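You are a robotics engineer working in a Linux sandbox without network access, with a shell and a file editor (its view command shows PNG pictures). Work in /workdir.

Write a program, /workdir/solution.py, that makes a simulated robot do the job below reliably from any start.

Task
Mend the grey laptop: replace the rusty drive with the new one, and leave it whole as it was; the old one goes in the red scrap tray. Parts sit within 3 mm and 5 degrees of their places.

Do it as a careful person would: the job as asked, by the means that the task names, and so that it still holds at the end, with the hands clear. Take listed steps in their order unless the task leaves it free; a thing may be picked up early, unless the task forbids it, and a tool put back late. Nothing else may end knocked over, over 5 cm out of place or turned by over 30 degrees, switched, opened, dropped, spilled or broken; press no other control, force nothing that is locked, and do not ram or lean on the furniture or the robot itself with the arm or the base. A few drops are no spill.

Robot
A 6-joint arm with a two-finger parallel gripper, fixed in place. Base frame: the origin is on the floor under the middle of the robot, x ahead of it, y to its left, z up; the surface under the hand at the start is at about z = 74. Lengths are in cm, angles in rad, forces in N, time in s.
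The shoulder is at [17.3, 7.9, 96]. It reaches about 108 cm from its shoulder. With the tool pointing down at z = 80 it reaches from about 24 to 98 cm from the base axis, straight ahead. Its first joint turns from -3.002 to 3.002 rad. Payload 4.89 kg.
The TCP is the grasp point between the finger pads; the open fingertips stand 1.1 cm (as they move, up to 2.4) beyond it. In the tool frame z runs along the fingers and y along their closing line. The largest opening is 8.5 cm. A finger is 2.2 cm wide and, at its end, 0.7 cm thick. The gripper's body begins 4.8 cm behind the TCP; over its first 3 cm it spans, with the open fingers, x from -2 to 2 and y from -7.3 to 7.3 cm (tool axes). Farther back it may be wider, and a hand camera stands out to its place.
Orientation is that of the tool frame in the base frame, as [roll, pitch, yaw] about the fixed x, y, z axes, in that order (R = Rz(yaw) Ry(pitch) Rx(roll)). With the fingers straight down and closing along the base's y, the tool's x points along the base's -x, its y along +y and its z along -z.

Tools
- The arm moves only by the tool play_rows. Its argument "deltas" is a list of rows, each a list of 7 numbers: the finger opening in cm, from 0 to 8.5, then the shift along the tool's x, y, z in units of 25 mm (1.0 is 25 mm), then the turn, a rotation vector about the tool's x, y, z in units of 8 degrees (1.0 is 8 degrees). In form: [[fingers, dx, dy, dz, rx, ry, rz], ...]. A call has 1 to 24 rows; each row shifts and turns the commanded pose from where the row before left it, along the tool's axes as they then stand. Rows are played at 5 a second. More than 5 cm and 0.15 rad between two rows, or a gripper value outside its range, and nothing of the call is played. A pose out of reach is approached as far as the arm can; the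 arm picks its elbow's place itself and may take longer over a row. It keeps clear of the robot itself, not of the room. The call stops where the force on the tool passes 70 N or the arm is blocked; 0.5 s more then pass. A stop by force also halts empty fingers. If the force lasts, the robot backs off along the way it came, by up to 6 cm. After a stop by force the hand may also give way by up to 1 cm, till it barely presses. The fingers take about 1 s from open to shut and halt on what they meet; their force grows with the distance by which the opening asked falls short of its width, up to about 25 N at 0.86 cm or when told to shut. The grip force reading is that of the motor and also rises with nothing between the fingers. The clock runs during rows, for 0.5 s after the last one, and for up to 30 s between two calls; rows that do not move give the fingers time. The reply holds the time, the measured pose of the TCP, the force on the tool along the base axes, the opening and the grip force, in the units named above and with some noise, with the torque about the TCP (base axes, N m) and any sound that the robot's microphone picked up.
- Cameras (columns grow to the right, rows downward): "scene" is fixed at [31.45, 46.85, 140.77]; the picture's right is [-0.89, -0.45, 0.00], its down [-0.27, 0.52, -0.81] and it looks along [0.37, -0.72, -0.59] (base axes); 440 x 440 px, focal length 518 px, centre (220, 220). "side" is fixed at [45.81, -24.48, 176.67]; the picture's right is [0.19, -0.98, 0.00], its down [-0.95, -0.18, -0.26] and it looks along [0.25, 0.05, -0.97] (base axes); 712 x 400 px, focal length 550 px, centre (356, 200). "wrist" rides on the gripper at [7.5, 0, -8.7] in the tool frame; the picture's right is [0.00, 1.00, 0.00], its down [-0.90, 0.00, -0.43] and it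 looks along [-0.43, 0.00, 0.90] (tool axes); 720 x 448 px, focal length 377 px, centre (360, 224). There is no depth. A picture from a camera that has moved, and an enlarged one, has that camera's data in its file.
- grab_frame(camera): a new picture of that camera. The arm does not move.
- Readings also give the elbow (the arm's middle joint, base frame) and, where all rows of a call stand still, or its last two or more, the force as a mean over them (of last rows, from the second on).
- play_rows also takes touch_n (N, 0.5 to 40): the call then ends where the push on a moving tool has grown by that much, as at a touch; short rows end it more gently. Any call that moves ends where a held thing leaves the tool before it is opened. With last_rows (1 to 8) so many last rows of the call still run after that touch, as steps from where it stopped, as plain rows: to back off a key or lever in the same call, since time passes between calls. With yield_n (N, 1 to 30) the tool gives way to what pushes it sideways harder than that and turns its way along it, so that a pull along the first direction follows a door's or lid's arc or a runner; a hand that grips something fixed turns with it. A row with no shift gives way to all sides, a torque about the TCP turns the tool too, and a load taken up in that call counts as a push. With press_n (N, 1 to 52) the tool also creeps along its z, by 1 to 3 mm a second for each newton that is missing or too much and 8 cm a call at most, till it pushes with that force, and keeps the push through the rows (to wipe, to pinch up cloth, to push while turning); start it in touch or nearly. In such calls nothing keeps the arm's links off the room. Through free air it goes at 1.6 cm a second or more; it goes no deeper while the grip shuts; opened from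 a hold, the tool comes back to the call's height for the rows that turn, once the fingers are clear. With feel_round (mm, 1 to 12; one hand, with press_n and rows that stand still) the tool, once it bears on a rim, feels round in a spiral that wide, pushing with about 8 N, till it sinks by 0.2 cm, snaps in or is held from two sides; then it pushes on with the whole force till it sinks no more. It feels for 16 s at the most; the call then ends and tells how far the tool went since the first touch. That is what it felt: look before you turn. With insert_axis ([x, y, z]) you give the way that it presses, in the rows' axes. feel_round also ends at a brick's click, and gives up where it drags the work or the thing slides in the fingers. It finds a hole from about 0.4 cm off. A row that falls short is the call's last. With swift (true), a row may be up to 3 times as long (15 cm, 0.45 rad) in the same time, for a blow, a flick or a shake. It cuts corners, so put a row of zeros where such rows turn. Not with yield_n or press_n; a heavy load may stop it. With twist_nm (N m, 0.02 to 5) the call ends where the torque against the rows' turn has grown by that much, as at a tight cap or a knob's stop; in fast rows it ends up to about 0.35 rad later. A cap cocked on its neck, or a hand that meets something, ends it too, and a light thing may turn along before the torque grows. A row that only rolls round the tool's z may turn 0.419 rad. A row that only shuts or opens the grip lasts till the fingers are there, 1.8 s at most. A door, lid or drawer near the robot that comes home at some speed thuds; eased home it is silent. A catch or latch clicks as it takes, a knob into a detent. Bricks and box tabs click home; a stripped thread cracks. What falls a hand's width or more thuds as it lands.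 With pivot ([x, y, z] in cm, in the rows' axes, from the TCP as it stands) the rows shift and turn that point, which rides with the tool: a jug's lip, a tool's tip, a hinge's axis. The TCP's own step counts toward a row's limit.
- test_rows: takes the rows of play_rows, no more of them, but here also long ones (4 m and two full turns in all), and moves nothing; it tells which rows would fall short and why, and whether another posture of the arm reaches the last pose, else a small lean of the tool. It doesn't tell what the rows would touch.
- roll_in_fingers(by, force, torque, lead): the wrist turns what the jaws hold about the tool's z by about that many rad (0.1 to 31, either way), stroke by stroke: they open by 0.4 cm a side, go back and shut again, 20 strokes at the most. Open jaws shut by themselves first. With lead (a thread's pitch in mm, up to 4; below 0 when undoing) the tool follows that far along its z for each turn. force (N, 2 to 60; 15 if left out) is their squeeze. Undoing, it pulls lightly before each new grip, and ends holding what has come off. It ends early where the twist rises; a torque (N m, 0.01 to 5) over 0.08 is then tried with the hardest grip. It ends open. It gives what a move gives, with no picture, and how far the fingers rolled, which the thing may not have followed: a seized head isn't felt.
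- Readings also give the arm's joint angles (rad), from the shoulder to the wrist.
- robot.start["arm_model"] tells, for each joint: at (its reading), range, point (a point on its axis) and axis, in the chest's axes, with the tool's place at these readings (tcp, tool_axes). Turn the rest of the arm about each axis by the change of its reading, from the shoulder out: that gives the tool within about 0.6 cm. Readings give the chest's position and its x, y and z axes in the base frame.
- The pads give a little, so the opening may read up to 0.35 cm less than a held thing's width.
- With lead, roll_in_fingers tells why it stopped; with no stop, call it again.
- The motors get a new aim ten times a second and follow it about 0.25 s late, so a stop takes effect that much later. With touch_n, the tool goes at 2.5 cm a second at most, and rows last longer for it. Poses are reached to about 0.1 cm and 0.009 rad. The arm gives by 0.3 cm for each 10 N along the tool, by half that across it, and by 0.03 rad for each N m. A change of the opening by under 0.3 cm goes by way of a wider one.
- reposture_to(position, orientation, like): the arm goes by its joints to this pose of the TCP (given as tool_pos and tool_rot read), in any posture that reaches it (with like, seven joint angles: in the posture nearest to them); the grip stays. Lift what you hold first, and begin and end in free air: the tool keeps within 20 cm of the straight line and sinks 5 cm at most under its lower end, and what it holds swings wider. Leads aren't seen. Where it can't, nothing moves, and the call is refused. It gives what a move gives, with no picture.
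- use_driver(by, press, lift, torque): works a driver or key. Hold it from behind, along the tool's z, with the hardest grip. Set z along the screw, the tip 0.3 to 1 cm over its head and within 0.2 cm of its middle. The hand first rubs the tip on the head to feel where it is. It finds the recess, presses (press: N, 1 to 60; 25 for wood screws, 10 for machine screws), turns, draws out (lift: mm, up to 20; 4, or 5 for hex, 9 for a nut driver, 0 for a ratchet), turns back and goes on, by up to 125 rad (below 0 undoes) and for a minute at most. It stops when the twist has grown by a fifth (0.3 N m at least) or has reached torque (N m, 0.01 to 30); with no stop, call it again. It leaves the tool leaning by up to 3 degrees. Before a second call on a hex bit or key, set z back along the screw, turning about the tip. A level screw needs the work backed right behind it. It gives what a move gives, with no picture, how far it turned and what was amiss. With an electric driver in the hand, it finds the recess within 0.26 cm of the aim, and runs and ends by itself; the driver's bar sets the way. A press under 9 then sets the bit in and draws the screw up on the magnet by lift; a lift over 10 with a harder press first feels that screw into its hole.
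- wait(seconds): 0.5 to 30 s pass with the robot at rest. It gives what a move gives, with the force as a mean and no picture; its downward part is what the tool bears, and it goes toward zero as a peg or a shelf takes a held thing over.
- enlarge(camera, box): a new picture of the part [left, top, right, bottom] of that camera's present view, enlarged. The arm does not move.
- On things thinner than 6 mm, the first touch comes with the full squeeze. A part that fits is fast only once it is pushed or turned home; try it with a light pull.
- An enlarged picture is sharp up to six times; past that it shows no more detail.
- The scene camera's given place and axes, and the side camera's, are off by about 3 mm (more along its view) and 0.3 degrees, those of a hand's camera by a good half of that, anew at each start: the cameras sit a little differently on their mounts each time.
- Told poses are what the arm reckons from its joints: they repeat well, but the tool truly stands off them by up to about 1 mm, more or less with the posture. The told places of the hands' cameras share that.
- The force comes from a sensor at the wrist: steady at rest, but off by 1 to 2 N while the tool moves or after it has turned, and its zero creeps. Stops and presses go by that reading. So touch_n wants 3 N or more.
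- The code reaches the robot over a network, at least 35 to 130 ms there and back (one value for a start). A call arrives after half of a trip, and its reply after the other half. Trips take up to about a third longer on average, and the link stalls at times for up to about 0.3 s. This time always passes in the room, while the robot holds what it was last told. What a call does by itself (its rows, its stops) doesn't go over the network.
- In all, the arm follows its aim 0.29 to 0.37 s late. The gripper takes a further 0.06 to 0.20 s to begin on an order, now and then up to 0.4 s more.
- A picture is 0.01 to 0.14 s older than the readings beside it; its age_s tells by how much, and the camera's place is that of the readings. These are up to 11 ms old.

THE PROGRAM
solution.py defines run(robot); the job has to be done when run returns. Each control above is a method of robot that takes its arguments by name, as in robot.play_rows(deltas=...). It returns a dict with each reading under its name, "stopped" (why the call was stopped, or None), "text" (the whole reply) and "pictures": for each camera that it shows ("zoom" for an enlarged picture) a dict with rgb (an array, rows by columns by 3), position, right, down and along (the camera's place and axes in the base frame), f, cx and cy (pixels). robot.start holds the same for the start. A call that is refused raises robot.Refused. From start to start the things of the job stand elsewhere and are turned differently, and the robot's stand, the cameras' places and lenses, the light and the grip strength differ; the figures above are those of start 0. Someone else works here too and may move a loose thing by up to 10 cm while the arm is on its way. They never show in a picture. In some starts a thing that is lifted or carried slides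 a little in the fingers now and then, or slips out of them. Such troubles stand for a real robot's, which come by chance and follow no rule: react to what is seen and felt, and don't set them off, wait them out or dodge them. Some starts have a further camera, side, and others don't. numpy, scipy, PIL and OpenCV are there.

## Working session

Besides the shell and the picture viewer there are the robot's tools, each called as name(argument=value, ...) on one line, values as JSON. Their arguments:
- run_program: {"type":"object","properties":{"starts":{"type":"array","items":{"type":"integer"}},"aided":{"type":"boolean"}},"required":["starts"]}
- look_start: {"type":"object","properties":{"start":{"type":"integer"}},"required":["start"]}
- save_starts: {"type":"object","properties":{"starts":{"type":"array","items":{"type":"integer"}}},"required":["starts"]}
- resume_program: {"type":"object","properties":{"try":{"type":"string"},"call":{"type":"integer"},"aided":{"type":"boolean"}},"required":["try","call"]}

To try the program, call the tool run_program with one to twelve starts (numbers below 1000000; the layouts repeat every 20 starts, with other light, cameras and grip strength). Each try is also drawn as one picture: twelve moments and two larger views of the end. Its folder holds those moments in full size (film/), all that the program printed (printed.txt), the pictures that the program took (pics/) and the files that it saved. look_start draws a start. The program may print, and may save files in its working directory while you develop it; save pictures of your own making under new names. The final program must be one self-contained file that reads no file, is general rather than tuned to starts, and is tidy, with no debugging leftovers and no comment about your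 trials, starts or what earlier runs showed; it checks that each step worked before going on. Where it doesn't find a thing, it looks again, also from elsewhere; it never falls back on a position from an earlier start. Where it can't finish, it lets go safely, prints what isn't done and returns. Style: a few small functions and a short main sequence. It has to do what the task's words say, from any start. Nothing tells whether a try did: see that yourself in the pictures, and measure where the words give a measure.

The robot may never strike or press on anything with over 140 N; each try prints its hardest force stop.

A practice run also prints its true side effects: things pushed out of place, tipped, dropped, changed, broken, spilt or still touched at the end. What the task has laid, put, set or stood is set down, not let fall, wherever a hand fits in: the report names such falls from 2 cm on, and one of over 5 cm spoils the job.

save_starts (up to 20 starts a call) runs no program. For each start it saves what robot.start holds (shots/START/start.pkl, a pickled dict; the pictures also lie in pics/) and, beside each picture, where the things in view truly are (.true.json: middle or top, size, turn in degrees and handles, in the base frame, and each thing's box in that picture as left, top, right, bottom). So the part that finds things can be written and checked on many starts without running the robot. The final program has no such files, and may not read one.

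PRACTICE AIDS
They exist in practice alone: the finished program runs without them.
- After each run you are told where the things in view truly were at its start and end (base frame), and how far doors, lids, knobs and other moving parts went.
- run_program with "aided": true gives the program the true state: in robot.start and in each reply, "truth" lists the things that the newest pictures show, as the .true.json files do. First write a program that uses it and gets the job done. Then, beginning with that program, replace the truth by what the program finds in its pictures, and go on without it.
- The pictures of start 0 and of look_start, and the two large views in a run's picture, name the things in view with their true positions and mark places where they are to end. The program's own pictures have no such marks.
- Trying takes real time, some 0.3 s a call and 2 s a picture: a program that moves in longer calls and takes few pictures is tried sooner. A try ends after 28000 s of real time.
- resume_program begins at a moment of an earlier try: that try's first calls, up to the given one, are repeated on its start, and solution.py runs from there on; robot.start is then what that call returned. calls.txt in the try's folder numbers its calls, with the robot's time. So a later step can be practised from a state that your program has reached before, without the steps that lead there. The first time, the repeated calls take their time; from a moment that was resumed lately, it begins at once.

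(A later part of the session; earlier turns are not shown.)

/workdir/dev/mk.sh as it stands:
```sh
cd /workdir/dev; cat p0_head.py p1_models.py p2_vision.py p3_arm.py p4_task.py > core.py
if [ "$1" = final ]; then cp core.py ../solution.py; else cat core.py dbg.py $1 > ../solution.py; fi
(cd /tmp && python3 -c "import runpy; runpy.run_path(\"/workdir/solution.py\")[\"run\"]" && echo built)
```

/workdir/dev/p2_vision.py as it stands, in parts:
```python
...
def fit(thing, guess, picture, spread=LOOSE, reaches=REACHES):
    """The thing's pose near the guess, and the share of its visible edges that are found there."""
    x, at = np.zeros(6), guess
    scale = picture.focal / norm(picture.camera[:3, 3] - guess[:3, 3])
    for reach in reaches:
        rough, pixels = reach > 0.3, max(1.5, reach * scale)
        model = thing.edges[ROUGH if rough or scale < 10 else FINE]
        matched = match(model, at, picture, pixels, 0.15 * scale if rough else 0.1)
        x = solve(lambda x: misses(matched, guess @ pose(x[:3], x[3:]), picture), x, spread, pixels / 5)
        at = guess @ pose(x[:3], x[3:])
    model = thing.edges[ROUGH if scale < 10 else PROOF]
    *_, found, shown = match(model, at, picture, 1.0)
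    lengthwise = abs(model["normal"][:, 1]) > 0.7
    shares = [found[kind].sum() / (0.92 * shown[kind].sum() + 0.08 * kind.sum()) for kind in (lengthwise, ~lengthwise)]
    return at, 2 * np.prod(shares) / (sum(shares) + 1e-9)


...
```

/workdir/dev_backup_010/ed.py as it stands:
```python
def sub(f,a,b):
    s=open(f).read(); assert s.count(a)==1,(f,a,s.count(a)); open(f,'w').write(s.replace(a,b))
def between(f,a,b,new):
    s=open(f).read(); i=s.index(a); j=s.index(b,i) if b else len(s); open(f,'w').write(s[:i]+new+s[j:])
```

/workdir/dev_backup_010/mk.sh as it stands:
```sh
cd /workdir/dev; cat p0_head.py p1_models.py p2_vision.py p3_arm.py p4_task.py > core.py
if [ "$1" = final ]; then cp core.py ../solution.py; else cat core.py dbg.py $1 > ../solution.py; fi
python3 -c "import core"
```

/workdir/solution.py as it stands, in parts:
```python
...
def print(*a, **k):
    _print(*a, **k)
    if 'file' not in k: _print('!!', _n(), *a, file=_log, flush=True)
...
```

```bash
cd /workdir/dev; cat p4_task.py; cat t15.py
```

```text
# ---------------------------------------------------------------- finding things

CARRY = 4.9  # a carried part's height over the table: just clear of the laptop's feet
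LOOKOUTS = ((52, 8), (55, -45), (78, -15), (72, -55), (75, 25))


def carrying(arm, at):
    """The tool's pose that holds the load level over a place."""
    return levelled(at, arm.table + CARRY) @ inv(arm.in_hand)


def end_first(laptop, at):
    """Poses over a place beside the laptop and over the laptop, between which a part moves along its own length."""
    outer = (inv(laptop) @ at)[:3, 3]
    inner = np.clip(outer, (-8, -4, 0), (0, 3, 0))
    x, y, _ = outer - inner
    turn = (np.arctan2(y, x) - 0.3) % -np.pi + 0.3
    return [laptop @ pose(point, (0, 0, turn)) for point in (outer, inner)]


def gap_to(laptop, at):
    return (abs((inv(laptop) @ at)[:2, 3]) - LAPTOP.boxes[0][2]).max()


def travel(arm, goal):
    """Up out of the things, then over to the goal. The battery passes the laptop's edge end first, lest it roll."""
    if not arm.load:
        arm.rise(8.5)
        return arm.glide(goal, step=4.0)
    lowest = moved(arm.tool @ arm.in_hand, arm.load.corners)[:, 2].min()
    arm.rise(CARRY + arm.tool[2, 3] - lowest, step=0.6)
    if arm.load is BATTERY and norm(goal[:2, 3] - arm.aim[:2, 3]) > 12:
        laptop = arm.known[LAPTOP]
        way_in, way_out = (end_first(laptop, at) if gap_to(laptop, at) > 0 else [] for at in (arm.aim, goal))
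        for at in way_in + way_out[::-1]:
            arm.glide(carrying(arm, at), step=2.5)
    arm.glide(goal, step=2.5)


def overview(arm, x, y, height):
    arm.opening = 0.0 if arm.load else 8.5
    travel(arm, pose((x, y, arm.table)) @ hand_at(height, np.pi) @ pose(turn=(0, 0.3, 0)))
    return arm.look()


def wide_views(arm):
    """Pictures of more and more of the table."""
    yield Picture(arm.robot.grab_frame(camera="scene")["pictures"]["scene"])
    for x, y in LOOKOUTS:
        yield overview(arm, x, y, 36)


def sightings(arm, thing):
    """Places where the thing may be, the likeliest first. A load is not taken along on a search."""
    pictures, last, far = islice(wide_views(arm), 1 if arm.load else None), arm.known.get(thing), []
    if last is not None:
        yield last
        if not arm.load:
            pictures = chain([overview(arm, min(last[0, 3], 82), last[1, 3], 24)], pictures)
    for picture in pictures:
        at, score = recognise(thing, picture, arm.table)
        if score > thing.sure and (last is None or norm(at[:3, 3] - last[:3, 3]) < 25):
            yield at
        elif score > thing.sure + 0.15:
            far.append(at)
    if thing.seat:
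        yield locate(arm, LAPTOP)[0] @ pose(thing.seat)
    yield from far


def locate(arm, thing, place=None):
    """Finds a thing and ends above it, or with the load above a place in it. Gives its pose and the picture."""
    for at in sightings(arm, thing):
        for _ in range(4):
            if not arm.load:
                arm.opening = thing.width + 2.0 if thing.seat else 8.5
            travel(arm, carrying(arm, at @ place) if arm.load else raised(levelled(at) @ thing.grip, 6))
            picture = arm.look()
            guess, (at, score) = at, recognise(thing, picture, arm.table, at)
            if score < thing.sure:
                break
            if norm(at[:3, 3] - guess[:3, 3]) < 1.2 and abs(wrapped(heading(at) - heading(guess))) < 0.1:
                if tilt(at) < 0.035 or not thing.seat:
                    at, _ = fit(thing, levelled(at), picture, LEVEL, REACHES[3:])
                arm.known[thing] = at
                return at, picture
    raise Trouble(f"the {thing.name} is not to be seen")


def calibrate(arm):
    """Works out how the wrist camera sits on its mount, from views of the laptop from several sides."""
    laptop, first = locate(arm, LAPTOP)
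    pictures = [first]
    for turn, pitch in ((-1.2, 0.0), (0, 0.6), (1.2, 0.0)):
        above = laptop @ pose((0, -3, 0)) @ hand_at(16, turn - np.pi / 2)
        travel(arm, above @ pose((3 - 10 * pitch, 0, 0), (0, pitch, 0)))
        pictures.append(arm.look())
    matches = [match(LAPTOP.edges[FINE], fit(LAPTOP, laptop, picture)[0], picture, 1.5) for picture in pictures]

    def errors(x):
        at, mount = laptop @ pose(x[:3], x[3:6]), pose(x[6:9], x[9:])
        return np.concatenate([misses(matched, at, picture, mount) for matched, picture in zip(matches, pictures)])

    x = np.zeros(12)
    for scale in (5, 1, 0.4):
        x = solve(errors, x, np.r_[LEVEL, [0.2] * 3, [0.004] * 3], scale)
    if np.percentile(abs(errors(x)), 85) > 1:
        raise Trouble("the views of the laptop do not agree")
    arm.mount = arm.mount @ pose(x[6:9], x[9:])
    arm.known[LAPTOP] = levelled(laptop @ pose(x[:3], x[3:6]))
    arm.table = arm.known[LAPTOP][2, 3]


def places_round(laptop, part):
    """Poses for a part on the table in easy reach, each with how awkward the way there is."""
    for x, y in product(range(-54, 55), range(-54, 20)):
        at = laptop @ pose((x, y, 0))
        if 38 < norm(at[:2, 3]) < 82 and at[0, 3] < laptop[0, 3] + 5:
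            at = end_first(laptop, at)[0] if part is BATTERY else at
            slant = abs(np.sin(2 * (heading(at) - heading(laptop))))
            yield at, (0.3 if part is BATTERY else 0.06) * gap_to(laptop, at) + 7 * slant


def free_place(arm, part):
    """A pose for the part on bare table, well away from other things and the edge."""
    places, awkward = zip(*places_round(arm.known[LAPTOP], part))
    outline = np.concatenate([edges(corners, 0, DARK, trim=0, step=1.5)["point"] for corners in part.boxes])
    cells = np.array([moved(at, np.r_[outline, outline / 2])[:, 1::-1] - (YS[0], XS[0]) for at in places]) / CELL
    bare = np.zeros((len(XS), len(YS)), bool)
    for count, picture in enumerate(wide_views(arm), 2 if arm.load else 0):
        colour, shown = table_view(picture, arm.table, XS, YS)
        bare |= shown & is_bare(colour)
        distance = ndimage.distance_transform_edt(ndimage.binary_opening(bare, iterations=4)) * CELL
        room = sample(distance, cells).min(1)
        best = np.where(room > 1.5, np.minimum(room, 7) - awkward, -np.inf).argmax()
        if count > 1 and room[best] > max(1.5, 6 - 1.5 * count):
            return places[best]
    raise Trouble(f"there is no room on the table for the {part.name}")


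# ---------------------------------------------------------------- handling parts

def pinch(arm, grip, width, name):
    """Feels its way down to the grip and shuts the fingers on something of that width."""
    arm.opening = width + 2.0
    arm.glide(grip @ pose((0, 0, -4)), step=1.5)
    if not arm.move(grip, step=0.35, touch=6) and norm(arm.tool[:3, 3] - reachable(grip)[:3, 3]) > 0.35:
        raise Trouble(f"the fingers met something on the way to the {name}")
    arm.set_fingers(0)
    if abs(arm.reading["finger_gap"] - width) > 0.35:
        raise Trouble(f"the fingers missed the {name}")


def pick(arm, part):
    """Grips the part wherever it is, draws it gently up and checks that it has come along."""
    at, _ = locate(arm, part)
    pinch(arm, at @ part.grip, part.width, part.name)
    arm.load, arm.in_hand = part, inv(part.grip)
    arm.move(pose(1.5 * at[:3, 2]) @ arm.aim, step=0.3)
    arm.rise(max(CARRY, at[2, 3] - arm.table + 1.5) + part.grip[2, 3], step=0.6)
    arm.look()


def release(arm):
    """Opens the fingers where they are and backs out."""
    if arm.load:
        arm.known[arm.load], arm.load = arm.tool @ arm.in_hand, None
    arm.set_fingers(min(8.5, arm.reading["finger_gap"] + 1.5))
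    arm.glide(arm.aim @ pose((0, 0, -3)), step=1.0)


def set_down(arm, at):
    """Lowers the load until it bears on what is under it, and lets go there."""
    goal = at @ inv(arm.in_hand)
    if arm.move(raised(goal, 0.8), step=0.45, touch=5) and arm.move(raised(goal, -1.2), step=0.15, touch=3.5):
        raise Trouble(f"nothing bears the {arm.load.name}")
    if arm.tool[2, 3] > goal[2, 3] + 0.7:
        raise Trouble(f"something is in the way under the {arm.load.name}")
    release(arm)


def put_down(arm, place):
    travel(arm, carrying(arm, place))
    arm.look()
    set_down(arm, place)


def free_hand(arm):
    """A load goes back where it lay on the table, or else to a free place; empty fingers just open."""
    if not arm.load:
        return release(arm)
    before = arm.known.pop(arm.load, None)
    on_table = before is not None and before[2, 3] < arm.table + 0.25
    put_down(arm, before if on_table else free_place(arm, arm.load))


def align(arm, goal):
    """The arm ignores tiny steps, so it comes in anew until the load's corners stand true."""
    corners = moved(arm.in_hand, arm.load.corners)
    wanted = moved(reachable(goal), corners)
    arm.glide(goal, step=0.6)
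    for count in range(12):
        error = (moved(arm.tool, corners) - wanted) @ goal[:3, :2]
        if abs(error).max() < 0.035 + 0.003 * count:
            return
        way = 2.4 * count
        arm.move(goal @ pose((0.25 * np.cos(way), 0.25 * np.sin(way), -0.2), (0, 0, 0.025 * np.cos(1.3 * way))))
        arm.glide(goal)


def push_home(arm, home):
    """Lowers the load into its seat and presses it; False if it catches on the rim or gives no click."""
    part, goal = arm.load, home @ inv(arm.in_hand)
    align(arm, raised(goal, part.depth + 0.45))
    arm.move(raised(arm.aim, -part.depth - 0.6), step=0.12, touch=3.5)
    height = arm.tool[2, 3] - goal[2, 3]
    if arm.clicked or height < max(part.depth - 0.3, 0.17):
        arm.move(raised(arm.aim, -max(height, 0) - 0.4), step=0.15)
        for further in (0.45, 0.25, 0.25):
            if not arm.clicked and arm.tool[2, 3] < goal[2, 3] + 0.3:
                arm.move(raised(arm.aim, -further), step=0.15)
        arm.move(raised(arm.aim, arm.tool[2, 3] - arm.aim[2, 3] - 0.08))
    return arm.clicked


def check_seated(arm, part):
    at, picture = locate(arm, part)
    laptop, score = fit(LAPTOP, levelled(at @ inv(pose(part.seat)), arm.table), picture, LEVEL)
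    error = norm(moved(at, part.corners) - moved(laptop @ pose(part.seat), part.corners), axis=1).max()
    if not arm.clicked or score < 0.4 or error > 0.22:
        raise Trouble(f"the {part.name} does not sit in its place")
    arm.known[LAPTOP] = laptop


# ---------------------------------------------------------------- the job

def survey(arm):
    """Takes a first look at the table and measures where the laptop and its parts are."""
    picture = next(wide_views(arm))
    for thing in (LAPTOP, NEW_DRIVE, TRAY):
        at, score = recognise(thing, picture, arm.table)
        if score > 0.6:
            arm.known[thing] = at
    calibrate(arm)
    for part in (BATTERY, COVER, OLD_DRIVE):
        arm.known[part] = arm.known[LAPTOP] @ pose(part.seat)


def take_off(arm, part):
    place = free_place(arm, part)
    pick(arm, part)
    put_down(arm, place)


def draw_nearer(arm):
    """Slides the open laptop a little by its front rim if an upright hand does not reach the battery's seat."""
    for _ in range(3):
        laptop, _ = locate(arm, LAPTOP)
        short = overreach(raised(laptop @ pose(BATTERY.seat) @ BATTERY.grip, 3))
        if short < 0:
            return
        pinch(arm, laptop @ pose((0, -10.33, 0)) @ hand_at(4.7, 0), 1.35, "laptop's rim")
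        arm.move(pose(-min(short + 1, 4) * outward(laptop)[0]) @ arm.aim, step=0.3)
        release(arm)
    raise Trouble("the laptop stays out of reach")


def scrap(arm, part):
    middle = pose((0, 0, 0.4))
    locate(arm, TRAY)
    pick(arm, part)
    tray, _ = locate(arm, TRAY, middle)
    set_down(arm, levelled(tray, arm.table) @ middle)
    at, picture = locate(arm, part)
    tray, score = recognise(TRAY, picture, arm.table, tray)
    if score < 0.4 or (abs(moved(inv(tray) @ at, part.corners)) > (8.3, 6.3, 1.2)).any():
        raise Trouble(f"the {part.name} does not lie in the tray")


def install(arm, part):
    """Presses the part into its seat until it clicks, looking anew and aiming a hair aside when it catches."""
    locate(arm, LAPTOP)
    pick(arm, part)
    arm.clicked = False
    for x, y in ((0, 0), (0, 0), (0.05, 0.05), (-0.05, -0.05), (0.05, -0.05), (-0.05, 0.05)):
        laptop, _ = locate(arm, LAPTOP, pose(part.seat) @ pose((part.aside, 0, 0)))
        if push_home(arm, laptop @ pose(part.seat) @ pose((x, y, 0))):
            release(arm)
            return check_seated(arm, part)
    raise Trouble(f"the {part.name} does not click in")


def attempt(arm, step, *things, tries=8):
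    """Does a step; whenever it goes wrong, empties the hand and starts it anew from what is then seen."""
    for count in range(tries):
        try:
            if count:
                free_hand(arm)
            return step(arm, *things)
        except Trouble as trouble:
            if count == tries - 1:
                raise
            print(f"Trying again, as {trouble}.")


def run(robot):
    arm = Arm(robot)
    steps = [("find the laptop", survey),
             ("take the battery out", take_off, BATTERY),
             ("take the cover off", take_off, COVER),
             ("have the laptop in reach", draw_nearer),
             ("put the rusty drive in the tray", scrap, OLD_DRIVE),
             ("fit the new drive", install, NEW_DRIVE),
             ("fit the cover", install, COVER),
             ("fit the battery", install, BATTERY)]
    try:
        while steps:
            attempt(arm, *steps[0][1:])
            steps.pop(0)
        print("The laptop is mended and the rusty drive is in the scrap tray.")
    except Trouble as trouble:
        print(f"Stopped, as {trouble}. Not done: {', '.join(step[0] for step in steps)}.")
        with suppress(Trouble):
            attempt(arm, free_hand)
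    with suppress(Trouble):
        arm.rise(20)
import os; os.environ['OMP_NUM_THREADS']=os.environ['OPENBLAS_NUM_THREADS']='1'
from data import *
import data,glob,collections,multiprocessing as mp
cv2.setNumThreads(1)
def one(r):
    out=[]
    for l in open(f'/workdir/runs/{r}/log.txt'):
        m=re.search(r'#(\d+) t\d+ see (\D+) (\d\.\d\d) \[\s*(\S+)\s+(\S+)\s+([\d.]+)\s*\] h(\S+) t(\S+)',l)
        if not m or float(m[3])<0.55: continue
        P=shot(r,int(m[1])); th=THINGS[m[2]]
        if P.d['load'] and P.d['cam']=='wrist':
            for b in THINGS[P.d['load']].blocks: P.hide(moved(P.tool@P.d['in_hand'],b))
        g=pose([float(m[i]) for i in (4,5,6)],(0,0,np.radians(float(m[7]))))
        at,sc=recognise(th,P,P.d['table'],g)
        out.append((m[2],P.d['cam'][0],P.d['load'],r,m[1],float(m[3]),sc,9 if at is None else norm(at[:3,3]-g[:3,3])))
    data._C.clear(); return out
if __name__=='__main__':
    with mp.Pool() as p: R=sum(p.map(one,[d.split('/')[-1] for d in sorted(glob.glob('/workdir/runs/020_*'))[:8]]+['021_start5','021_start7','021_start3'],chunksize=1),[])
    G=collections.defaultdict(list)
    for r in R: G[r[:3]].append(r)
    for k,v in G.items(): print(k,len(v),'old',np.percentile([r[5] for r in v],[0,50]).round(2),'new',np.percentile([r[6] for r in v],[0,50]).round(2),[(r[3],r[4],round(float(r[6]),2),round(float(r[7]),1)) for r in v if r[7]>0.5 and r[1]=='w'])
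```

```bash
cd /workdir/dev; python3 - <<'E'
from ed import *
sub('p2_vision.py',"shares = [found[kind].sum() / (0.92 * shown[kind].sum() + 0.08 * kind.sum()) for kind in (lengthwise, ~lengthwise)]","shares = [found[kind].sum() / max(shown[kind].sum() + 3, 0.15 * kind.sum()) for kind in (lengthwise, ~lengthwise)]")
E
bash mk.sh; time python3 t15.py; cat neg.py; cat dbg.py; cat st.py
```

```text
built
('laptop', 's', None) 11 old [0.8  0.93] new [0.8  0.93] []
('new drive', 's', None) 11 old [0.84 0.95] new [0.81 0.96] []
('scrap tray', 's', None) 10 old [0.86 0.95] new [0.86 0.95] []
('laptop', 'w', None) 64 old [0.97 0.98] new [0.97 0.98] []
('battery', 'w', None) 54 old [0.86 0.95] new [0.86 0.95] []
('cover', 'w', None) 44 old [0.63 0.73] new [0.74 0.94] [('021_start5', '122', 0.91, 18.9), ('021_start5', '241', 0.93, 19.2), ('021_start5', '247', 0.93, 19.0)]
('scrap tray', 'w', None) 35 old [0.87 0.94] new [0.87 0.94] []
('rusty drive', 'w', None) 31 old [0.84 0.91] new [0.84 0.91] []
('scrap tray', 'w', 'rusty drive') 15 old [0.56 0.92] new [0.39 0.92] [('021_start7', '160', 0.94, 2.8)]
('new drive', 'w', None) 32 old [0.9  0.95] new [0.9  0.95] []
('laptop', 'w', 'new drive') 11 old [0.92 0.93] new [0.75 0.84] []
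('laptop', 'w', 'cover') 12 old [0.95 0.96] new [0.95 0.96] []
('laptop', 'w', 'battery') 14 old [0.88 0.92] new [0.59 0.73] []
import os; os.environ['OMP_NUM_THREADS']=os.environ['OPENBLAS_NUM_THREADS']='1'
from data import *
import data,glob,sys,time,random,multiprocessing as mp
cv2.setNumThreads(1)
KEY={'laptop':('grey laptop',(0,0.1,2.1)),'battery':('slim battery',(0,0,1.06)),'cover':('grey bay cover',(1.5,2.26,0.55)),'new drive':('new drive',(0,0,0.9)),'rusty drive':('rusty drive',(0,0,0.9)),'scrap tray':('scrap',(0,0,0.4))}
def one(r):
    random.seed(r); S=shots(r); out=[]
    far=[n for n,s in S.items() if s['cam']=='scene' or s['position'][2]>105]
    for n in random.sample(far,2)+random.sample([n for n in S if n not in far and not S[n]['load']],1):
        P=shot(r,n); T={t['name']:t for s in list(S.values())[:1]+[P.d] for t in s['truth'] or []}
        for name,th in THINGS.items():
            at,sc=recognise(th,P,P.d['table']); k,o=KEY[name]
            e=99 if at is None or k not in T else norm(moved(at,np.array(o))-T[k].get('centre',T[k].get('top')))
            out.append((name,r,n,P.d['cam'],sc,e))
    data._C.clear(); return out
if __name__=='__main__':
    runs=[d.split('/')[-1] for d in sorted(glob.glob('/workdir/runs/01[29]_*'))][::1][:22]
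    with mp.Pool() as p: R=sum(p.map(one,runs,chunksize=1),[])
    for name in THINGS:
        F=sorted([r for r in R if r[0]==name and r[5]>4],key=lambda r:-r[4])[:4]
        print(name,'false top',[(r[1],r[2],r[3][0],round(float(r[4]),2),round(float(r[5]))) for r in F])
        for cam in ('scene','wrist'):
            G=[r[4] for r in R if r[0]==name and r[5]<=4 and r[3]==cam]
            if G: print('   true',cam,len(G),np.percentile(G,[0,10,50]).round(2))


# ---- development logging
import pickle as _pk, time as _time
_log = open('log.txt', 'w')
def _P(*a): print(*a, file=_log, flush=True)
def _f(T): return ' '.join('%5.1f' % v for v in vector(T) * [10, 10, 10, 1e3, 1e3, 1e3])
def _g(T): return '%s h%.1f t%.1f' % (T[:3, 3].round(2), np.degrees(heading(T)), np.degrees(tilt(T)))
_A = []
def _wrap(name, before=None, after=None):
    fn = globals()[name]
    def w(*a, **k):
        if before: before(*a, **k)
        r = fn(*a, **k)
        if after: after(r, *a, **k)
        return r
    w.__name__ = name
    globals()[name] = w
class _R:
    def __init__(s, r): s.r = r; s.start = r.start; s.Refused = r.Refused; s.n = 0; s.prev = {}
    def __getattr__(s, k):
        def c(**kw):
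            r = getattr(s.r, k)(**kw); s.n += 1
            if k == 'play_rows' and (r['stopped'] or r.get('heard') or 'reach' in r['text'] or norm(r['force']) > 8):
                _P('   #%d t%.0f' % (s.n, r['time']), r['tool_pos'], 'F', r['force'], 'gap', r['finger_gap'], str(r['stopped'])[:45], r.get('heard') or '', 'REACH' if 'reach' in r['text'] else '')
            if k == 'grab_frame':
                a = _A[0]; sh = dict(r['pictures'][kw['camera']])
                sh['jpg'] = cv2.imencode('.jpg', np.asarray(sh.pop('rgb'), np.uint8)[..., ::-1], [1, 97, cv2.IMWRITE_JPEG_SAMPLING_FACTOR, cv2.IMWRITE_JPEG_SAMPLING_FACTOR_444])[1]
                _S[s.n] = dict(sh, cam=kw['camera'], tool=a.tool, gap=a.reading['finger_gap'], mount=a.mount, load=a.load and a.load.name, in_hand=a.in_hand, table=a.table, truth=r.get('truth'))
            return r
        return c
_S = {}
_init = Arm.__init__
def _i(s, robot): _init(s, _R(robot)); _A.append(s)
Arm.__init__ = _i
def _n(): return '#%d t%.0f' % (_A[0].robot.n, _A[0].reading['time'])
_wrap('recognise', after=lambda r, th, *a: _P('  ', _n(), 'see', th.name, '%.2f' % r[1], _g(r[0]) if r[0] is not None else None))
_wrap('held_pose', after=lambda r, p, tool, ih, pic: _P('  ', _n(), 'held', p.name, _f(p.grip @ inv(tool) @ r), '%.2f' % fit(p, r, pic, np.ones(6) * 1e-4, (0.07,))[1]))
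_wrap('calibrate', after=lambda r, a: _P('mount', _f(a.mount), 'laptop', _g(a.known[LAPTOP])))
_wrap('free_place', after=lambda r, *a: _P('   free', _g(r)))
_wrap('align', before=lambda a, g: _A.append(a.robot.n), after=lambda r, a, g: _P('  ', _n(), 'aligned in', a.robot.n - _A[-1], _f(inv(reachable(g) @ a.in_hand) @ a.tool @ a.in_hand)))
_wrap('push_home', after=lambda r, a, h: _P('  ', _n(), 'PUSH', a.load.name, r, _f(inv(h) @ a.tool @ a.in_hand)))
for _k in ('take_off', 'scrap', 'install', 'pick'):
    _wrap(_k, before=lambda a, p, _k=_k: _P(_n(), _k, p.name))
for _k in ('free_hand', 'draw_nearer'):
    _wrap(_k, before=lambda a, _k=_k: _P(_n(), _k))
_print = print
def print(*a, **k):
    _print(*a, **k)
    if 'file' not in k: _print('!!', _n(), *a, file=_log, flush=True)
_run = run
def run(robot):
    try: _run(robot)
    finally: _pk.dump(_S, open('shots.pkl', 'wb'))
import sys,re,glob,collections
for d in sorted(sum([glob.glob('/workdir/runs/'+a+'*') for a in sys.argv[1:]],[])):
    L=open(d+'/log.txt').read().splitlines()
    push=' '.join(m[1][0]+('+' if m[2]=='True' else '-(%s)'%m[3]) for l in L for m in [re.search(r'PUSH (.*) (True|False) +\S+ +\S+ +(\S+)',l)] if m)
    sc=collections.defaultdict(list)
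    for l in L:
        m=re.search(r'see (\D+) (\d\.\d\d)',l)
        if m: sc[m[1][:3]].append(float(m[2]))
        m=re.search(r'held (\D+?) .* (\d\.\d\d)$',l)
        if m: sc['h'+m[1][:3]].append(float(m[2]))
    snd=''.join(w[0] for l in L for w in re.findall(r'\b(pop|snap|thud|click|crack)\b',l) if not l.startswith('!!'))
    print(d.split('/')[-1],snd,'|',push,'|',' '.join('%s%d'%(k,100*min(v)) for k,v in sorted(sc.items())),'| tr',sum(l.startswith('!!') for l in L)-1,'REACH'*any('REACH' in l for l in L))
real	1m28.144s
user	2m35.285s
sys	0m2.912s
```

```bash
cd /workdir/dev; python3 - <<'E'
from ed import *
sub('p2_vision.py',"shares = [found[kind].sum() / max(shown[kind].sum() + 3, 0.15 * kind.sum()) for kind in (lengthwise, ~lengthwise)]","shares = [found[kind].sum() / (shown[kind].sum() + 3) for kind in (lengthwise, ~lengthwise)]")
E
bash mk.sh; time python3 t15.py; time python3 neg.py
```

```text
built
('laptop', 's', None) 11 old [0.8  0.93] new [0.8  0.93] []
('new drive', 's', None) 11 old [0.84 0.95] new [0.81 0.96] []
('scrap tray', 's', None) 10 old [0.86 0.95] new [0.86 0.95] []
('laptop', 'w', None) 64 old [0.97 0.98] new [0.97 0.98] []
('battery', 'w', None) 54 old [0.86 0.95] new [0.86 0.95] []
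('cover', 'w', None) 44 old [0.63 0.73] new [0.74 0.94] [('021_start5', '122', 0.91, 18.9), ('021_start5', '241', 0.93, 19.2), ('021_start5', '247', 0.93, 19.0)]
('scrap tray', 'w', None) 35 old [0.87 0.94] new [0.87 0.94] []
('rusty drive', 'w', None) 31 old [0.84 0.91] new [0.84 0.91] []
('scrap tray', 'w', 'rusty drive') 15 old [0.56 0.92] new [0.56 0.92] [('021_start7', '160', 0.94, 2.8)]
('new drive', 'w', None) 32 old [0.9  0.95] new [0.9  0.95] []
('laptop', 'w', 'new drive') 11 old [0.92 0.93] new [0.91 0.92] []
('laptop', 'w', 'cover') 12 old [0.95 0.96] new [0.95 0.96] []
('laptop', 'w', 'battery') 14 old [0.88 0.92] new [0.88 0.92] []
new drive false top [('019_start19', 136, 's', 0.85, 4), ('019_start1', 95, 'w', 0.25, 41), ('012_start9', 3, 'w', 0.23, 49), ('012_start7', 26, 'w', 0.18, 43)]
   true scene 20 [0.75 0.89 0.96]
   true wrist 10 [0.29 0.83 0.93]
rusty drive false top [('012_start9', 24, 'w', 0.44, 42), ('019_start4', 12, 'w', 0.43, 37), ('012_start1', 24, 'w', 0.42, 48), ('012_start4', 46, 'w', 0.42, 37)]
battery false top [('019_start13', 10, 's', 0.86, 5), ('012_start13', 1, 's', 0.85, 5), ('019_start13', 1, 's', 0.85, 5), ('012_start12', 1, 's', 0.84, 4)]
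   true scene 12 [0.61 0.65 0.85]
   true wrist 28 [0.36 0.63 0.88]
cover false top [('012_start14', 1, 's', 0.72, 4), ('019_start13', 10, 's', 0.69, 5), ('012_start13', 1, 's', 0.69, 4), ('019_start13', 1, 's', 0.69, 4)]
   true scene 11 [0.62 0.65 0.71]
   true wrist 25 [0.57 0.74 0.82]
laptop false top [('012_start12', 24, 's', 0.41, 7), ('012_start15', 37, 'w', 0.38, 74), ('012_start14', 24, 's', 0.36, 8), ('012_start6', 39, 'w', 0.31, 37)]
   true scene 20 [0.58 0.74 0.88]
   true wrist 33 [0.7  0.91 0.96]
scrap tray false top [('012_start1', 21, 'w', 0.0, 99), ('012_start10', 23, 'w', 0.0, 99), ('012_start12', 12, 'w', 0.0, 99), ('012_start13', 9, 'w', 0.0, 99)]
   true scene 19 [0.55 0.88 0.95]
   true wrist 19 [0.48 0.62 0.95]
real	1m20.987s
user	2m20.175s
sys	0m2.671s

real	3m48.171s
user	7m15.440s
sys	0m15.699s
```

```bash
cd /workdir/dev; bash mk.sh final; cd ..; awk 'length>120{print FILENAME": "FNR": "length}' solution.py; python3 -m pyflakes solution.py 2>&1 | head; wc solution.py; python3 - <<'E'
import ast,re
s=open('/workdir/solution.py').read()
t=ast.parse(s)
names=[n.name for n in ast.walk(t) if isinstance(n,(ast.FunctionDef,ast.ClassDef))]+[x.id for n in t.body if isinstance(n,ast.Assign) for tg in n.targets for x in ast.walk(tg) if isinstance(x,ast.Name)]
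print([n for n in names if len(re.findall(r'\b'+n+r'\b',s))<2])
E
cp solution.py dev/old/final_a.py
```

```text
built
python3.13: No module named pyflakes
  840  5021 38264 solution.py
['__post_init__']
```

run_program(starts=[200,201,202,203,204,205,206,207,208,209])

```text
start 200: the program ran to its end; ended at 283 s after 161 calls; force stops 0; side effects: none; picture: runs/022_start200/film.png
truly, at the start (base frame, cm): grey laptop middle [63.4, -21.8, 76.1], turned -99.0 degrees; new drive middle [82.0, -41.7, 74.9], turned -90.0 degrees; grey bay cover middle [60.8, -27.0, 77.6], turned -99.0 degrees; slim battery middle [71.7, -23.1, 77.3], turned -99.0 degrees; rusty drive middle [56.8, -29.7, 76.1], turned -99.0 degrees; scrap top [72.3, 6.0, 74.4], turned -90.0 degrees; small memory module middle [64.2, -22.2, 75.6], turned -99.0 degrees; small memory module middle [67.6, -22.7, 75.6], turned -99.0 degrees
truly, at the end (base frame, cm): grey laptop middle [63.4, -21.8, 76.1], turned -99.0 degrees; new drive middle [56.7, -29.7, 76.1], turned -99.0 degrees; grey bay cover middle [60.7, -27.0, 77.6], turned -99.0 degrees; slim battery middle [71.7, -23.1, 77.3], turned -99.0 degrees; rusty drive middle [72.4, 6.0, 75.3], turned -90.0 degrees; scrap top [72.3, 6.0, 74.4], turned -90.0 degrees; small memory module middle [67.5, -22.7, 75.6], turned -99.0 degrees; small memory module middle [64.1, -22.2, 75.6], turned -99.0 degrees; leaflet middle [103.1, -27.9, 87.3], turned -78.0 degrees; red scrap tray middle [72.3, 6.0, 75.1], turned -90.0 degrees
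Trying again, as the fingers missed the new drive.
The laptop is mended and the rusty drive is in the scrap tray.

start 201: the program ran to its end; ended at 310 s after 182 calls; force stops 0; side effects: none; picture: runs/022_start201/film.png
truly, at the start (base frame, cm): grey laptop middle [62.9, -22.1, 76.1], turned -93.0 degrees; new drive middle [58.2, -51.1, 74.9], turned 122.0 degrees; grey bay cover middle [60.8, -27.5, 77.6], turned -93.0 degrees; slim battery middle [71.3, -22.5, 77.3], turned -93.0 degrees; rusty drive middle [57.2, -30.7, 76.1], turned -93.0 degrees; scrap top [62.3, 11.0, 74.4], turned -90.0 degrees; small memory module middle [67.1, -22.5, 75.6], turned -93.0 degrees
truly, at the end (base frame, cm): grey laptop middle [62.9, -22.1, 76.1], turned -93.0 degrees; new drive middle [57.1, -30.6, 76.1], turned -93.0 degrees; grey bay cover middle [60.8, -27.5, 77.6], turned -93.0 degrees; slim battery middle [71.3, -22.5, 77.3], turned -93.0 degrees; rusty drive middle [62.3, 11.0, 75.3], turned -90.0 degrees; scrap top [62.3, 11.0, 74.4], turned -90.0 degrees; small memory module middle [67.1, -22.5, 75.6], turned -93.0 degrees; small memory module middle [63.6, -22.4, 75.6], turned -93.0 degrees; leaflet middle [93.1, -14.2, 87.3], turned -93.0 degrees; red scrap tray middle [62.3, 11.0, 75.1], turned -90.0 degrees
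Trying again, as the battery slipped out of the fingers.
The laptop is mended and the rusty drive is in the scrap tray.

start 202: the program ran to its end; ended at 320 s after 182 calls; force stops 0; side effects: none; picture: runs/022_start202/film.png
truly, at the start (base frame, cm): grey laptop middle [63.1, -16.0, 76.1], turned -93.0 degrees; new drive middle [58.6, -42.9, 74.9], turned -71.0 degrees; grey bay cover middle [61.0, -21.4, 77.6], turned -93.0 degrees; slim battery middle [71.5, -16.5, 77.3], turned -93.0 degrees; rusty drive middle [57.3, -24.5, 76.1], turned -93.0 degrees; scrap top [72.3, 16.0, 74.4], turned -90.0 degrees; small memory module middle [67.3, -16.5, 75.6], turned -93.0 degrees; red scrap tray middle [72.3, 16.0, 75.1], turned -90.0 degrees
truly, at the end (base frame, cm): grey laptop middle [63.1, -16.0, 76.1], turned -93.0 degrees; new drive middle [57.2, -24.5, 76.1], turned -93.0 degrees; grey bay cover middle [60.9, -21.4, 77.6], turned -93.0 degrees; slim battery middle [71.5, -16.5, 77.3], turned -93.0 degrees; rusty drive middle [72.3, 16.0, 75.3], turned -90.0 degrees; scrap top [72.3, 16.0, 74.4], turned -90.0 degrees; small memory module middle [67.3, -16.5, 75.6], turned -93.0 degrees; small memory module middle [63.8, -16.3, 75.6], turned -93.0 degrees; leaflet middle [102.6, -10.0, 87.3], turned -72.0 degrees; red scrap tray middle [72.3, 16.0, 75.1], turned -90.0 degrees
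Trying again, as the battery slipped out of the fingers.
Trying again, as the cover slipped out of the fingers.
The laptop is mended and the rusty drive is in the scrap tray.

start 203: the program ran to its end; ended at 307 s after 171 calls; force stops 0; side effects: none; picture: runs/022_start203/film.png
truly, at the start (base frame, cm): grey laptop middle [87.3, -24.1, 76.1], turned -102.0 degrees; new drive middle [60.0, -40.9, 74.9], turned 59.0 degrees; grey bay cover middle [84.3, -29.1, 77.6], turned -102.0 degrees; slim battery middle [95.5, -25.8, 77.3], turned -102.0 degrees; rusty drive middle [80.2, -31.6, 76.1], turned -102.0 degrees; scrap top [82.3, 6.0, 74.4], turned -90.0 degrees; red scrap tray middle [82.3, 6.0, 75.1], turned -90.0 degrees
truly, at the end (base frame, cm): grey laptop middle [84.7, -23.4, 76.1], turned -102.0 degrees; new drive middle [77.6, -30.9, 76.1], turned -102.0 degrees; grey bay cover middle [81.8, -28.4, 77.6], turned -102.0 degrees; slim battery middle [93.0, -25.2, 77.3], turned -103.0 degrees; rusty drive middle [82.4, 5.9, 75.3], turned -90.0 degrees; scrap top [82.3, 6.0, 74.4], turned -90.0 degrees; small memory module middle [88.8, -24.6, 75.6], turned -102.0 degrees; small memory module middle [85.5, -23.8, 75.6], turned -102.0 degrees; leaflet middle [119.3, -8.9, 87.3], turned -93.0 degrees; red scrap tray middle [82.3, 6.0, 75.1], turned -90.0 degrees
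The laptop is mended and the rusty drive is in the scrap tray.

start 204: the program ran to its end; ended at 275 s after 154 calls; force stops 0; side effects: none; picture: runs/022_start204/film.png
truly, at the start (base frame, cm): grey laptop middle [58.4, -22.3, 76.1], turned -99.0 degrees; new drive middle [74.8, -53.2, 74.9], turned 62.0 degrees; grey bay cover middle [55.8, -27.5, 77.6], turned -99.0 degrees; slim battery middle [66.7, -23.6, 77.3], turned -99.0 degrees; rusty drive middle [51.8, -30.2, 76.1], turned -99.0 degrees; scrap top [67.3, 6.0, 74.4], turned -90.0 degrees; small memory module middle [59.2, -22.7, 75.6], turned -99.0 degrees
truly, at the end (base frame, cm): grey laptop middle [58.4, -22.3, 76.1], turned -99.0 degrees; new drive middle [51.8, -30.2, 76.1], turned -99.0 degrees; grey bay cover middle [55.8, -27.5, 77.6], turned -99.0 degrees; slim battery middle [66.7, -23.6, 77.3], turned -99.0 degrees; rusty drive middle [67.4, 6.0, 75.3], turned -90.0 degrees; scrap top [67.3, 6.0, 74.4], turned -90.0 degrees; small memory module middle [62.6, -23.2, 75.6], turned -99.0 degrees; small memory module middle [59.2, -22.7, 75.6], turned -99.0 degrees; leaflet middle [95.6, -23.8, 87.3], turned -97.0 degrees; red scrap tray middle [67.3, 6.0, 75.1], turned -90.0 degrees
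The laptop is mended and the rusty drive is in the scrap tray.

start 205: the program ran to its end; ended at 289 s after 157 calls; force stops 0; side effects: none; picture: runs/022_start205/film.png
truly, at the start (base frame, cm): grey laptop middle [65.5, -12.1, 76.1], turned -92.0 degrees; new drive middle [53.9, -38.1, 74.9], turned 102.0 degrees; grey bay cover middle [63.4, -17.5, 77.6], turned -92.0 degrees; slim battery middle [73.9, -12.4, 77.3], turned -92.0 degrees; rusty drive middle [59.8, -20.6, 76.1], turned -92.0 degrees; scrap top [67.3, 16.0, 74.4], turned -90.0 degrees; red scrap tray middle [67.3, 16.0, 75.1], turned -90.0 degrees; small memory module middle [66.3, -12.4, 75.6], turned -92.0 degrees; small memory module middle [69.7, -12.5, 75.6], turned -92.0 degrees
truly, at the end (base frame, cm): grey laptop middle [65.4, -12.0, 76.1], turned -93.0 degrees; new drive middle [59.7, -20.6, 76.1], turned -93.0 degrees; grey bay cover middle [63.3, -17.4, 77.6], turned -93.0 degrees; slim battery middle [73.8, -12.4, 77.3], turned -93.0 degrees; rusty drive middle [67.5, 16.0, 75.3], turned -90.0 degrees; scrap top [67.3, 16.0, 74.4], turned -90.0 degrees; small memory module middle [69.7, -12.5, 75.6], turned -93.0 degrees; small memory module middle [66.2, -12.3, 75.6], turned -93.0 degrees; leaflet middle [98.9, -16.2, 87.3], turned -70.0 degrees; red scrap tray middle [67.3, 16.0, 75.1], turned -90.0 degrees
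The laptop is mended and the rusty drive is in the scrap tray.

start 206: the program ran to its end; ended at 288 s after 167 calls; force stops 0; side effects: none; picture: runs/022_start206/film.png
truly, at the start (base frame, cm): grey laptop middle [66.1, -31.9, 76.1], turned -109.0 degrees; new drive middle [88.1, -31.7, 74.9], turned -92.0 degrees; grey bay cover middle [62.6, -36.5, 77.6], turned -109.0 degrees; slim battery middle [74.0, -34.6, 77.3], turned -109.0 degrees; rusty drive middle [58.2, -38.5, 76.1], turned -109.0 degrees; scrap top [77.3, 1.0, 74.4], turned -90.0 degrees; small memory module middle [70.0, -33.5, 75.6], turned -109.0 degrees
truly, at the end (base frame, cm): grey laptop middle [66.0, -31.9, 76.1], turned -109.0 degrees; new drive middle [58.2, -38.5, 76.1], turned -109.0 degrees; grey bay cover middle [62.6, -36.5, 77.6], turned -109.0 degrees; slim battery middle [74.0, -34.6, 77.3], turned -109.0 degrees; rusty drive middle [77.4, 1.0, 75.3], turned -90.0 degrees; scrap top [77.3, 1.0, 74.4], turned -90.0 degrees; small memory module middle [70.0, -33.5, 75.6], turned -109.0 degrees; small memory module middle [66.7, -32.4, 75.6], turned -109.0 degrees; red scrap tray middle [77.3, 1.0, 75.1], turned -90.0 degrees; leaflet middle [114.0, -21.4, 87.3], turned -95.0 degrees
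The laptop is mended and the rusty drive is in the scrap tray.

start 207: the program ran to its end; ended at 256 s after 142 calls; force stops 0; side effects: none; picture: runs/022_start207/film.png
truly, at the start (base frame, cm): grey laptop middle [64.5, -8.3, 76.1], turned -88.0 degrees; new drive middle [61.9, -33.6, 74.9], turned 143.0 degrees; grey bay cover middle [62.9, -13.9, 77.6], turned -88.0 degrees; slim battery middle [72.9, -8.0, 77.3], turned -88.0 degrees; rusty drive middle [59.5, -17.3, 76.1], turned -88.0 degrees; scrap top [62.3, 21.0, 74.4], turned -90.0 degrees
truly, at the end (base frame, cm): grey laptop middle [64.4, -8.3, 76.1], turned -88.0 degrees; new drive middle [59.4, -17.3, 76.1], turned -87.0 degrees; grey bay cover middle [62.8, -13.9, 77.6], turned -88.0 degrees; slim battery middle [72.8, -7.9, 77.3], turned -88.0 degrees; rusty drive middle [62.4, 21.0, 75.3], turned -90.0 degrees; scrap top [62.3, 21.0, 74.4], turned -90.0 degrees; small memory module middle [68.7, -8.4, 75.6], turned -88.0 degrees; small memory module middle [65.2, -8.5, 75.6], turned -88.0 degrees; leaflet middle [96.4, 1.9, 87.3], turned -94.0 degrees; red scrap tray middle [62.3, 21.0, 75.1], turned -90.0 degrees
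The laptop is mended and the rusty drive is in the scrap tray.

start 208: the program ran to its end; ended at 359 s after 205 calls; force stops 0; side effects: none; picture: runs/022_start208/film.png
truly, at the start (base frame, cm): grey laptop middle [57.3, -19.6, 76.1], turned -112.0 degrees; new drive middle [54.0, -46.9, 74.9], turned 101.0 degrees; grey bay cover middle [53.6, -24.0, 77.6], turned -112.0 degrees; slim battery middle [65.1, -22.7, 77.3], turned -112.0 degrees; rusty drive middle [49.1, -25.7, 76.1], turned -112.0 degrees; scrap top [67.3, 11.0, 74.4], turned -90.0 degrees; small memory module middle [61.2, -21.4, 75.6], turned -112.0 degrees
truly, at the end (base frame, cm): grey laptop middle [57.2, -19.5, 76.1], turned -112.0 degrees; new drive middle [49.0, -25.7, 76.1], turned -112.0 degrees; grey bay cover middle [53.5, -23.9, 77.6], turned -112.0 degrees; slim battery middle [65.0, -22.7, 77.3], turned -112.0 degrees; rusty drive middle [67.5, 10.9, 75.3], turned -90.0 degrees; scrap top [67.3, 11.0, 74.4], turned -90.0 degrees; small memory module middle [61.1, -21.4, 75.6], turned -112.0 degrees; small memory module middle [57.9, -20.1, 75.6], turned -112.0 degrees; red scrap tray middle [67.3, 11.0, 75.1], turned -90.0 degrees; leaflet middle [102.0, -11.2, 87.3], turned -87.0 degrees
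Trying again, as the battery slipped out of the fingers.
Trying again, as the cover slipped out of the fingers.
The laptop is mended and the rusty drive is in the scrap tray.

start 209: the program ran to its end; ended at 294 s after 165 calls; force stops 0; side effects: none; picture: runs/022_start209/film.png
truly, at the start (base frame, cm): grey laptop middle [70.8, -12.3, 76.1], turned -106.0 degrees; new drive middle [64.0, -40.0, 74.9], turned -171.0 degrees; grey bay cover middle [67.5, -17.0, 77.6], turned -106.0 degrees; slim battery middle [78.8, -14.6, 77.3], turned -106.0 degrees; rusty drive middle [63.2, -19.2, 76.1], turned -106.0 degrees; scrap top [72.3, 16.0, 74.4], turned -90.0 degrees; small memory module middle [74.8, -13.7, 75.6], turned -106.0 degrees
truly, at the end (base frame, cm): grey laptop middle [70.9, -12.3, 76.1], turned -107.0 degrees; new drive middle [63.3, -19.2, 76.1], turned -106.0 degrees; grey bay cover middle [67.6, -17.1, 77.6], turned -107.0 degrees; slim battery middle [79.0, -14.7, 77.3], turned -107.0 degrees; rusty drive middle [72.5, 16.0, 75.3], turned -90.0 degrees; scrap top [72.3, 16.0, 74.4], turned -90.0 degrees; small memory module middle [74.9, -13.7, 75.6], turned -107.0 degrees; small memory module middle [71.6, -12.8, 75.6], turned -107.0 degrees; leaflet middle [100.9, -14.4, 87.3], turned -94.0 degrees; red scrap tray middle [72.3, 16.0, 75.1], turned -90.0 degrees
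Trying again, as the battery slipped out of the fingers.
The laptop is mended and the rusty drive is in the scrap tray.
```

View /workdir/runs/022_start208/film.png

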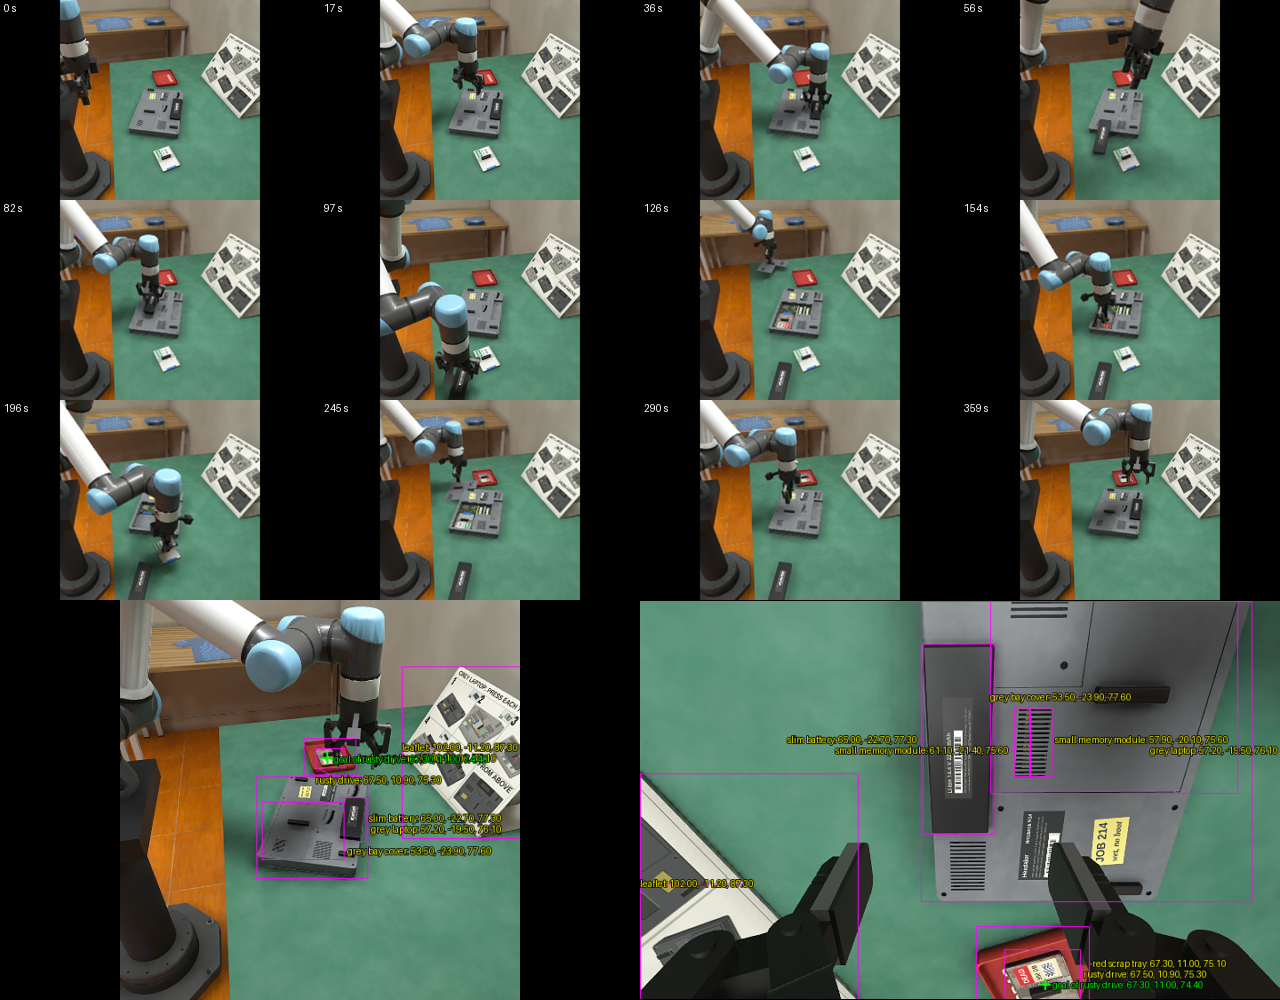

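```bash
cd /workdir/runs; ls 022_start208; head -5 022_start208/calls.txt | cut -c1-300; grep -il "thud" 022_*/* 2>/dev/null; for d in 022_*; do echo $d $(grep -o -w -E "pop|snap|thud|click|crack" $d/calls.txt | tr '\n' ' '); done
```

```text
calls.txt
film
film.png
pics
printed.txt
solution.py
1 0.1 s grab_frame
2 5.4 s play_rows
3 5.5 s grab_frame
4 8.9 s play_rows
5 9.0 s grab_frame
022_start200
022_start201
022_start202
022_start203
022_start204
022_start205
022_start206
022_start207
022_start208
022_start209
```

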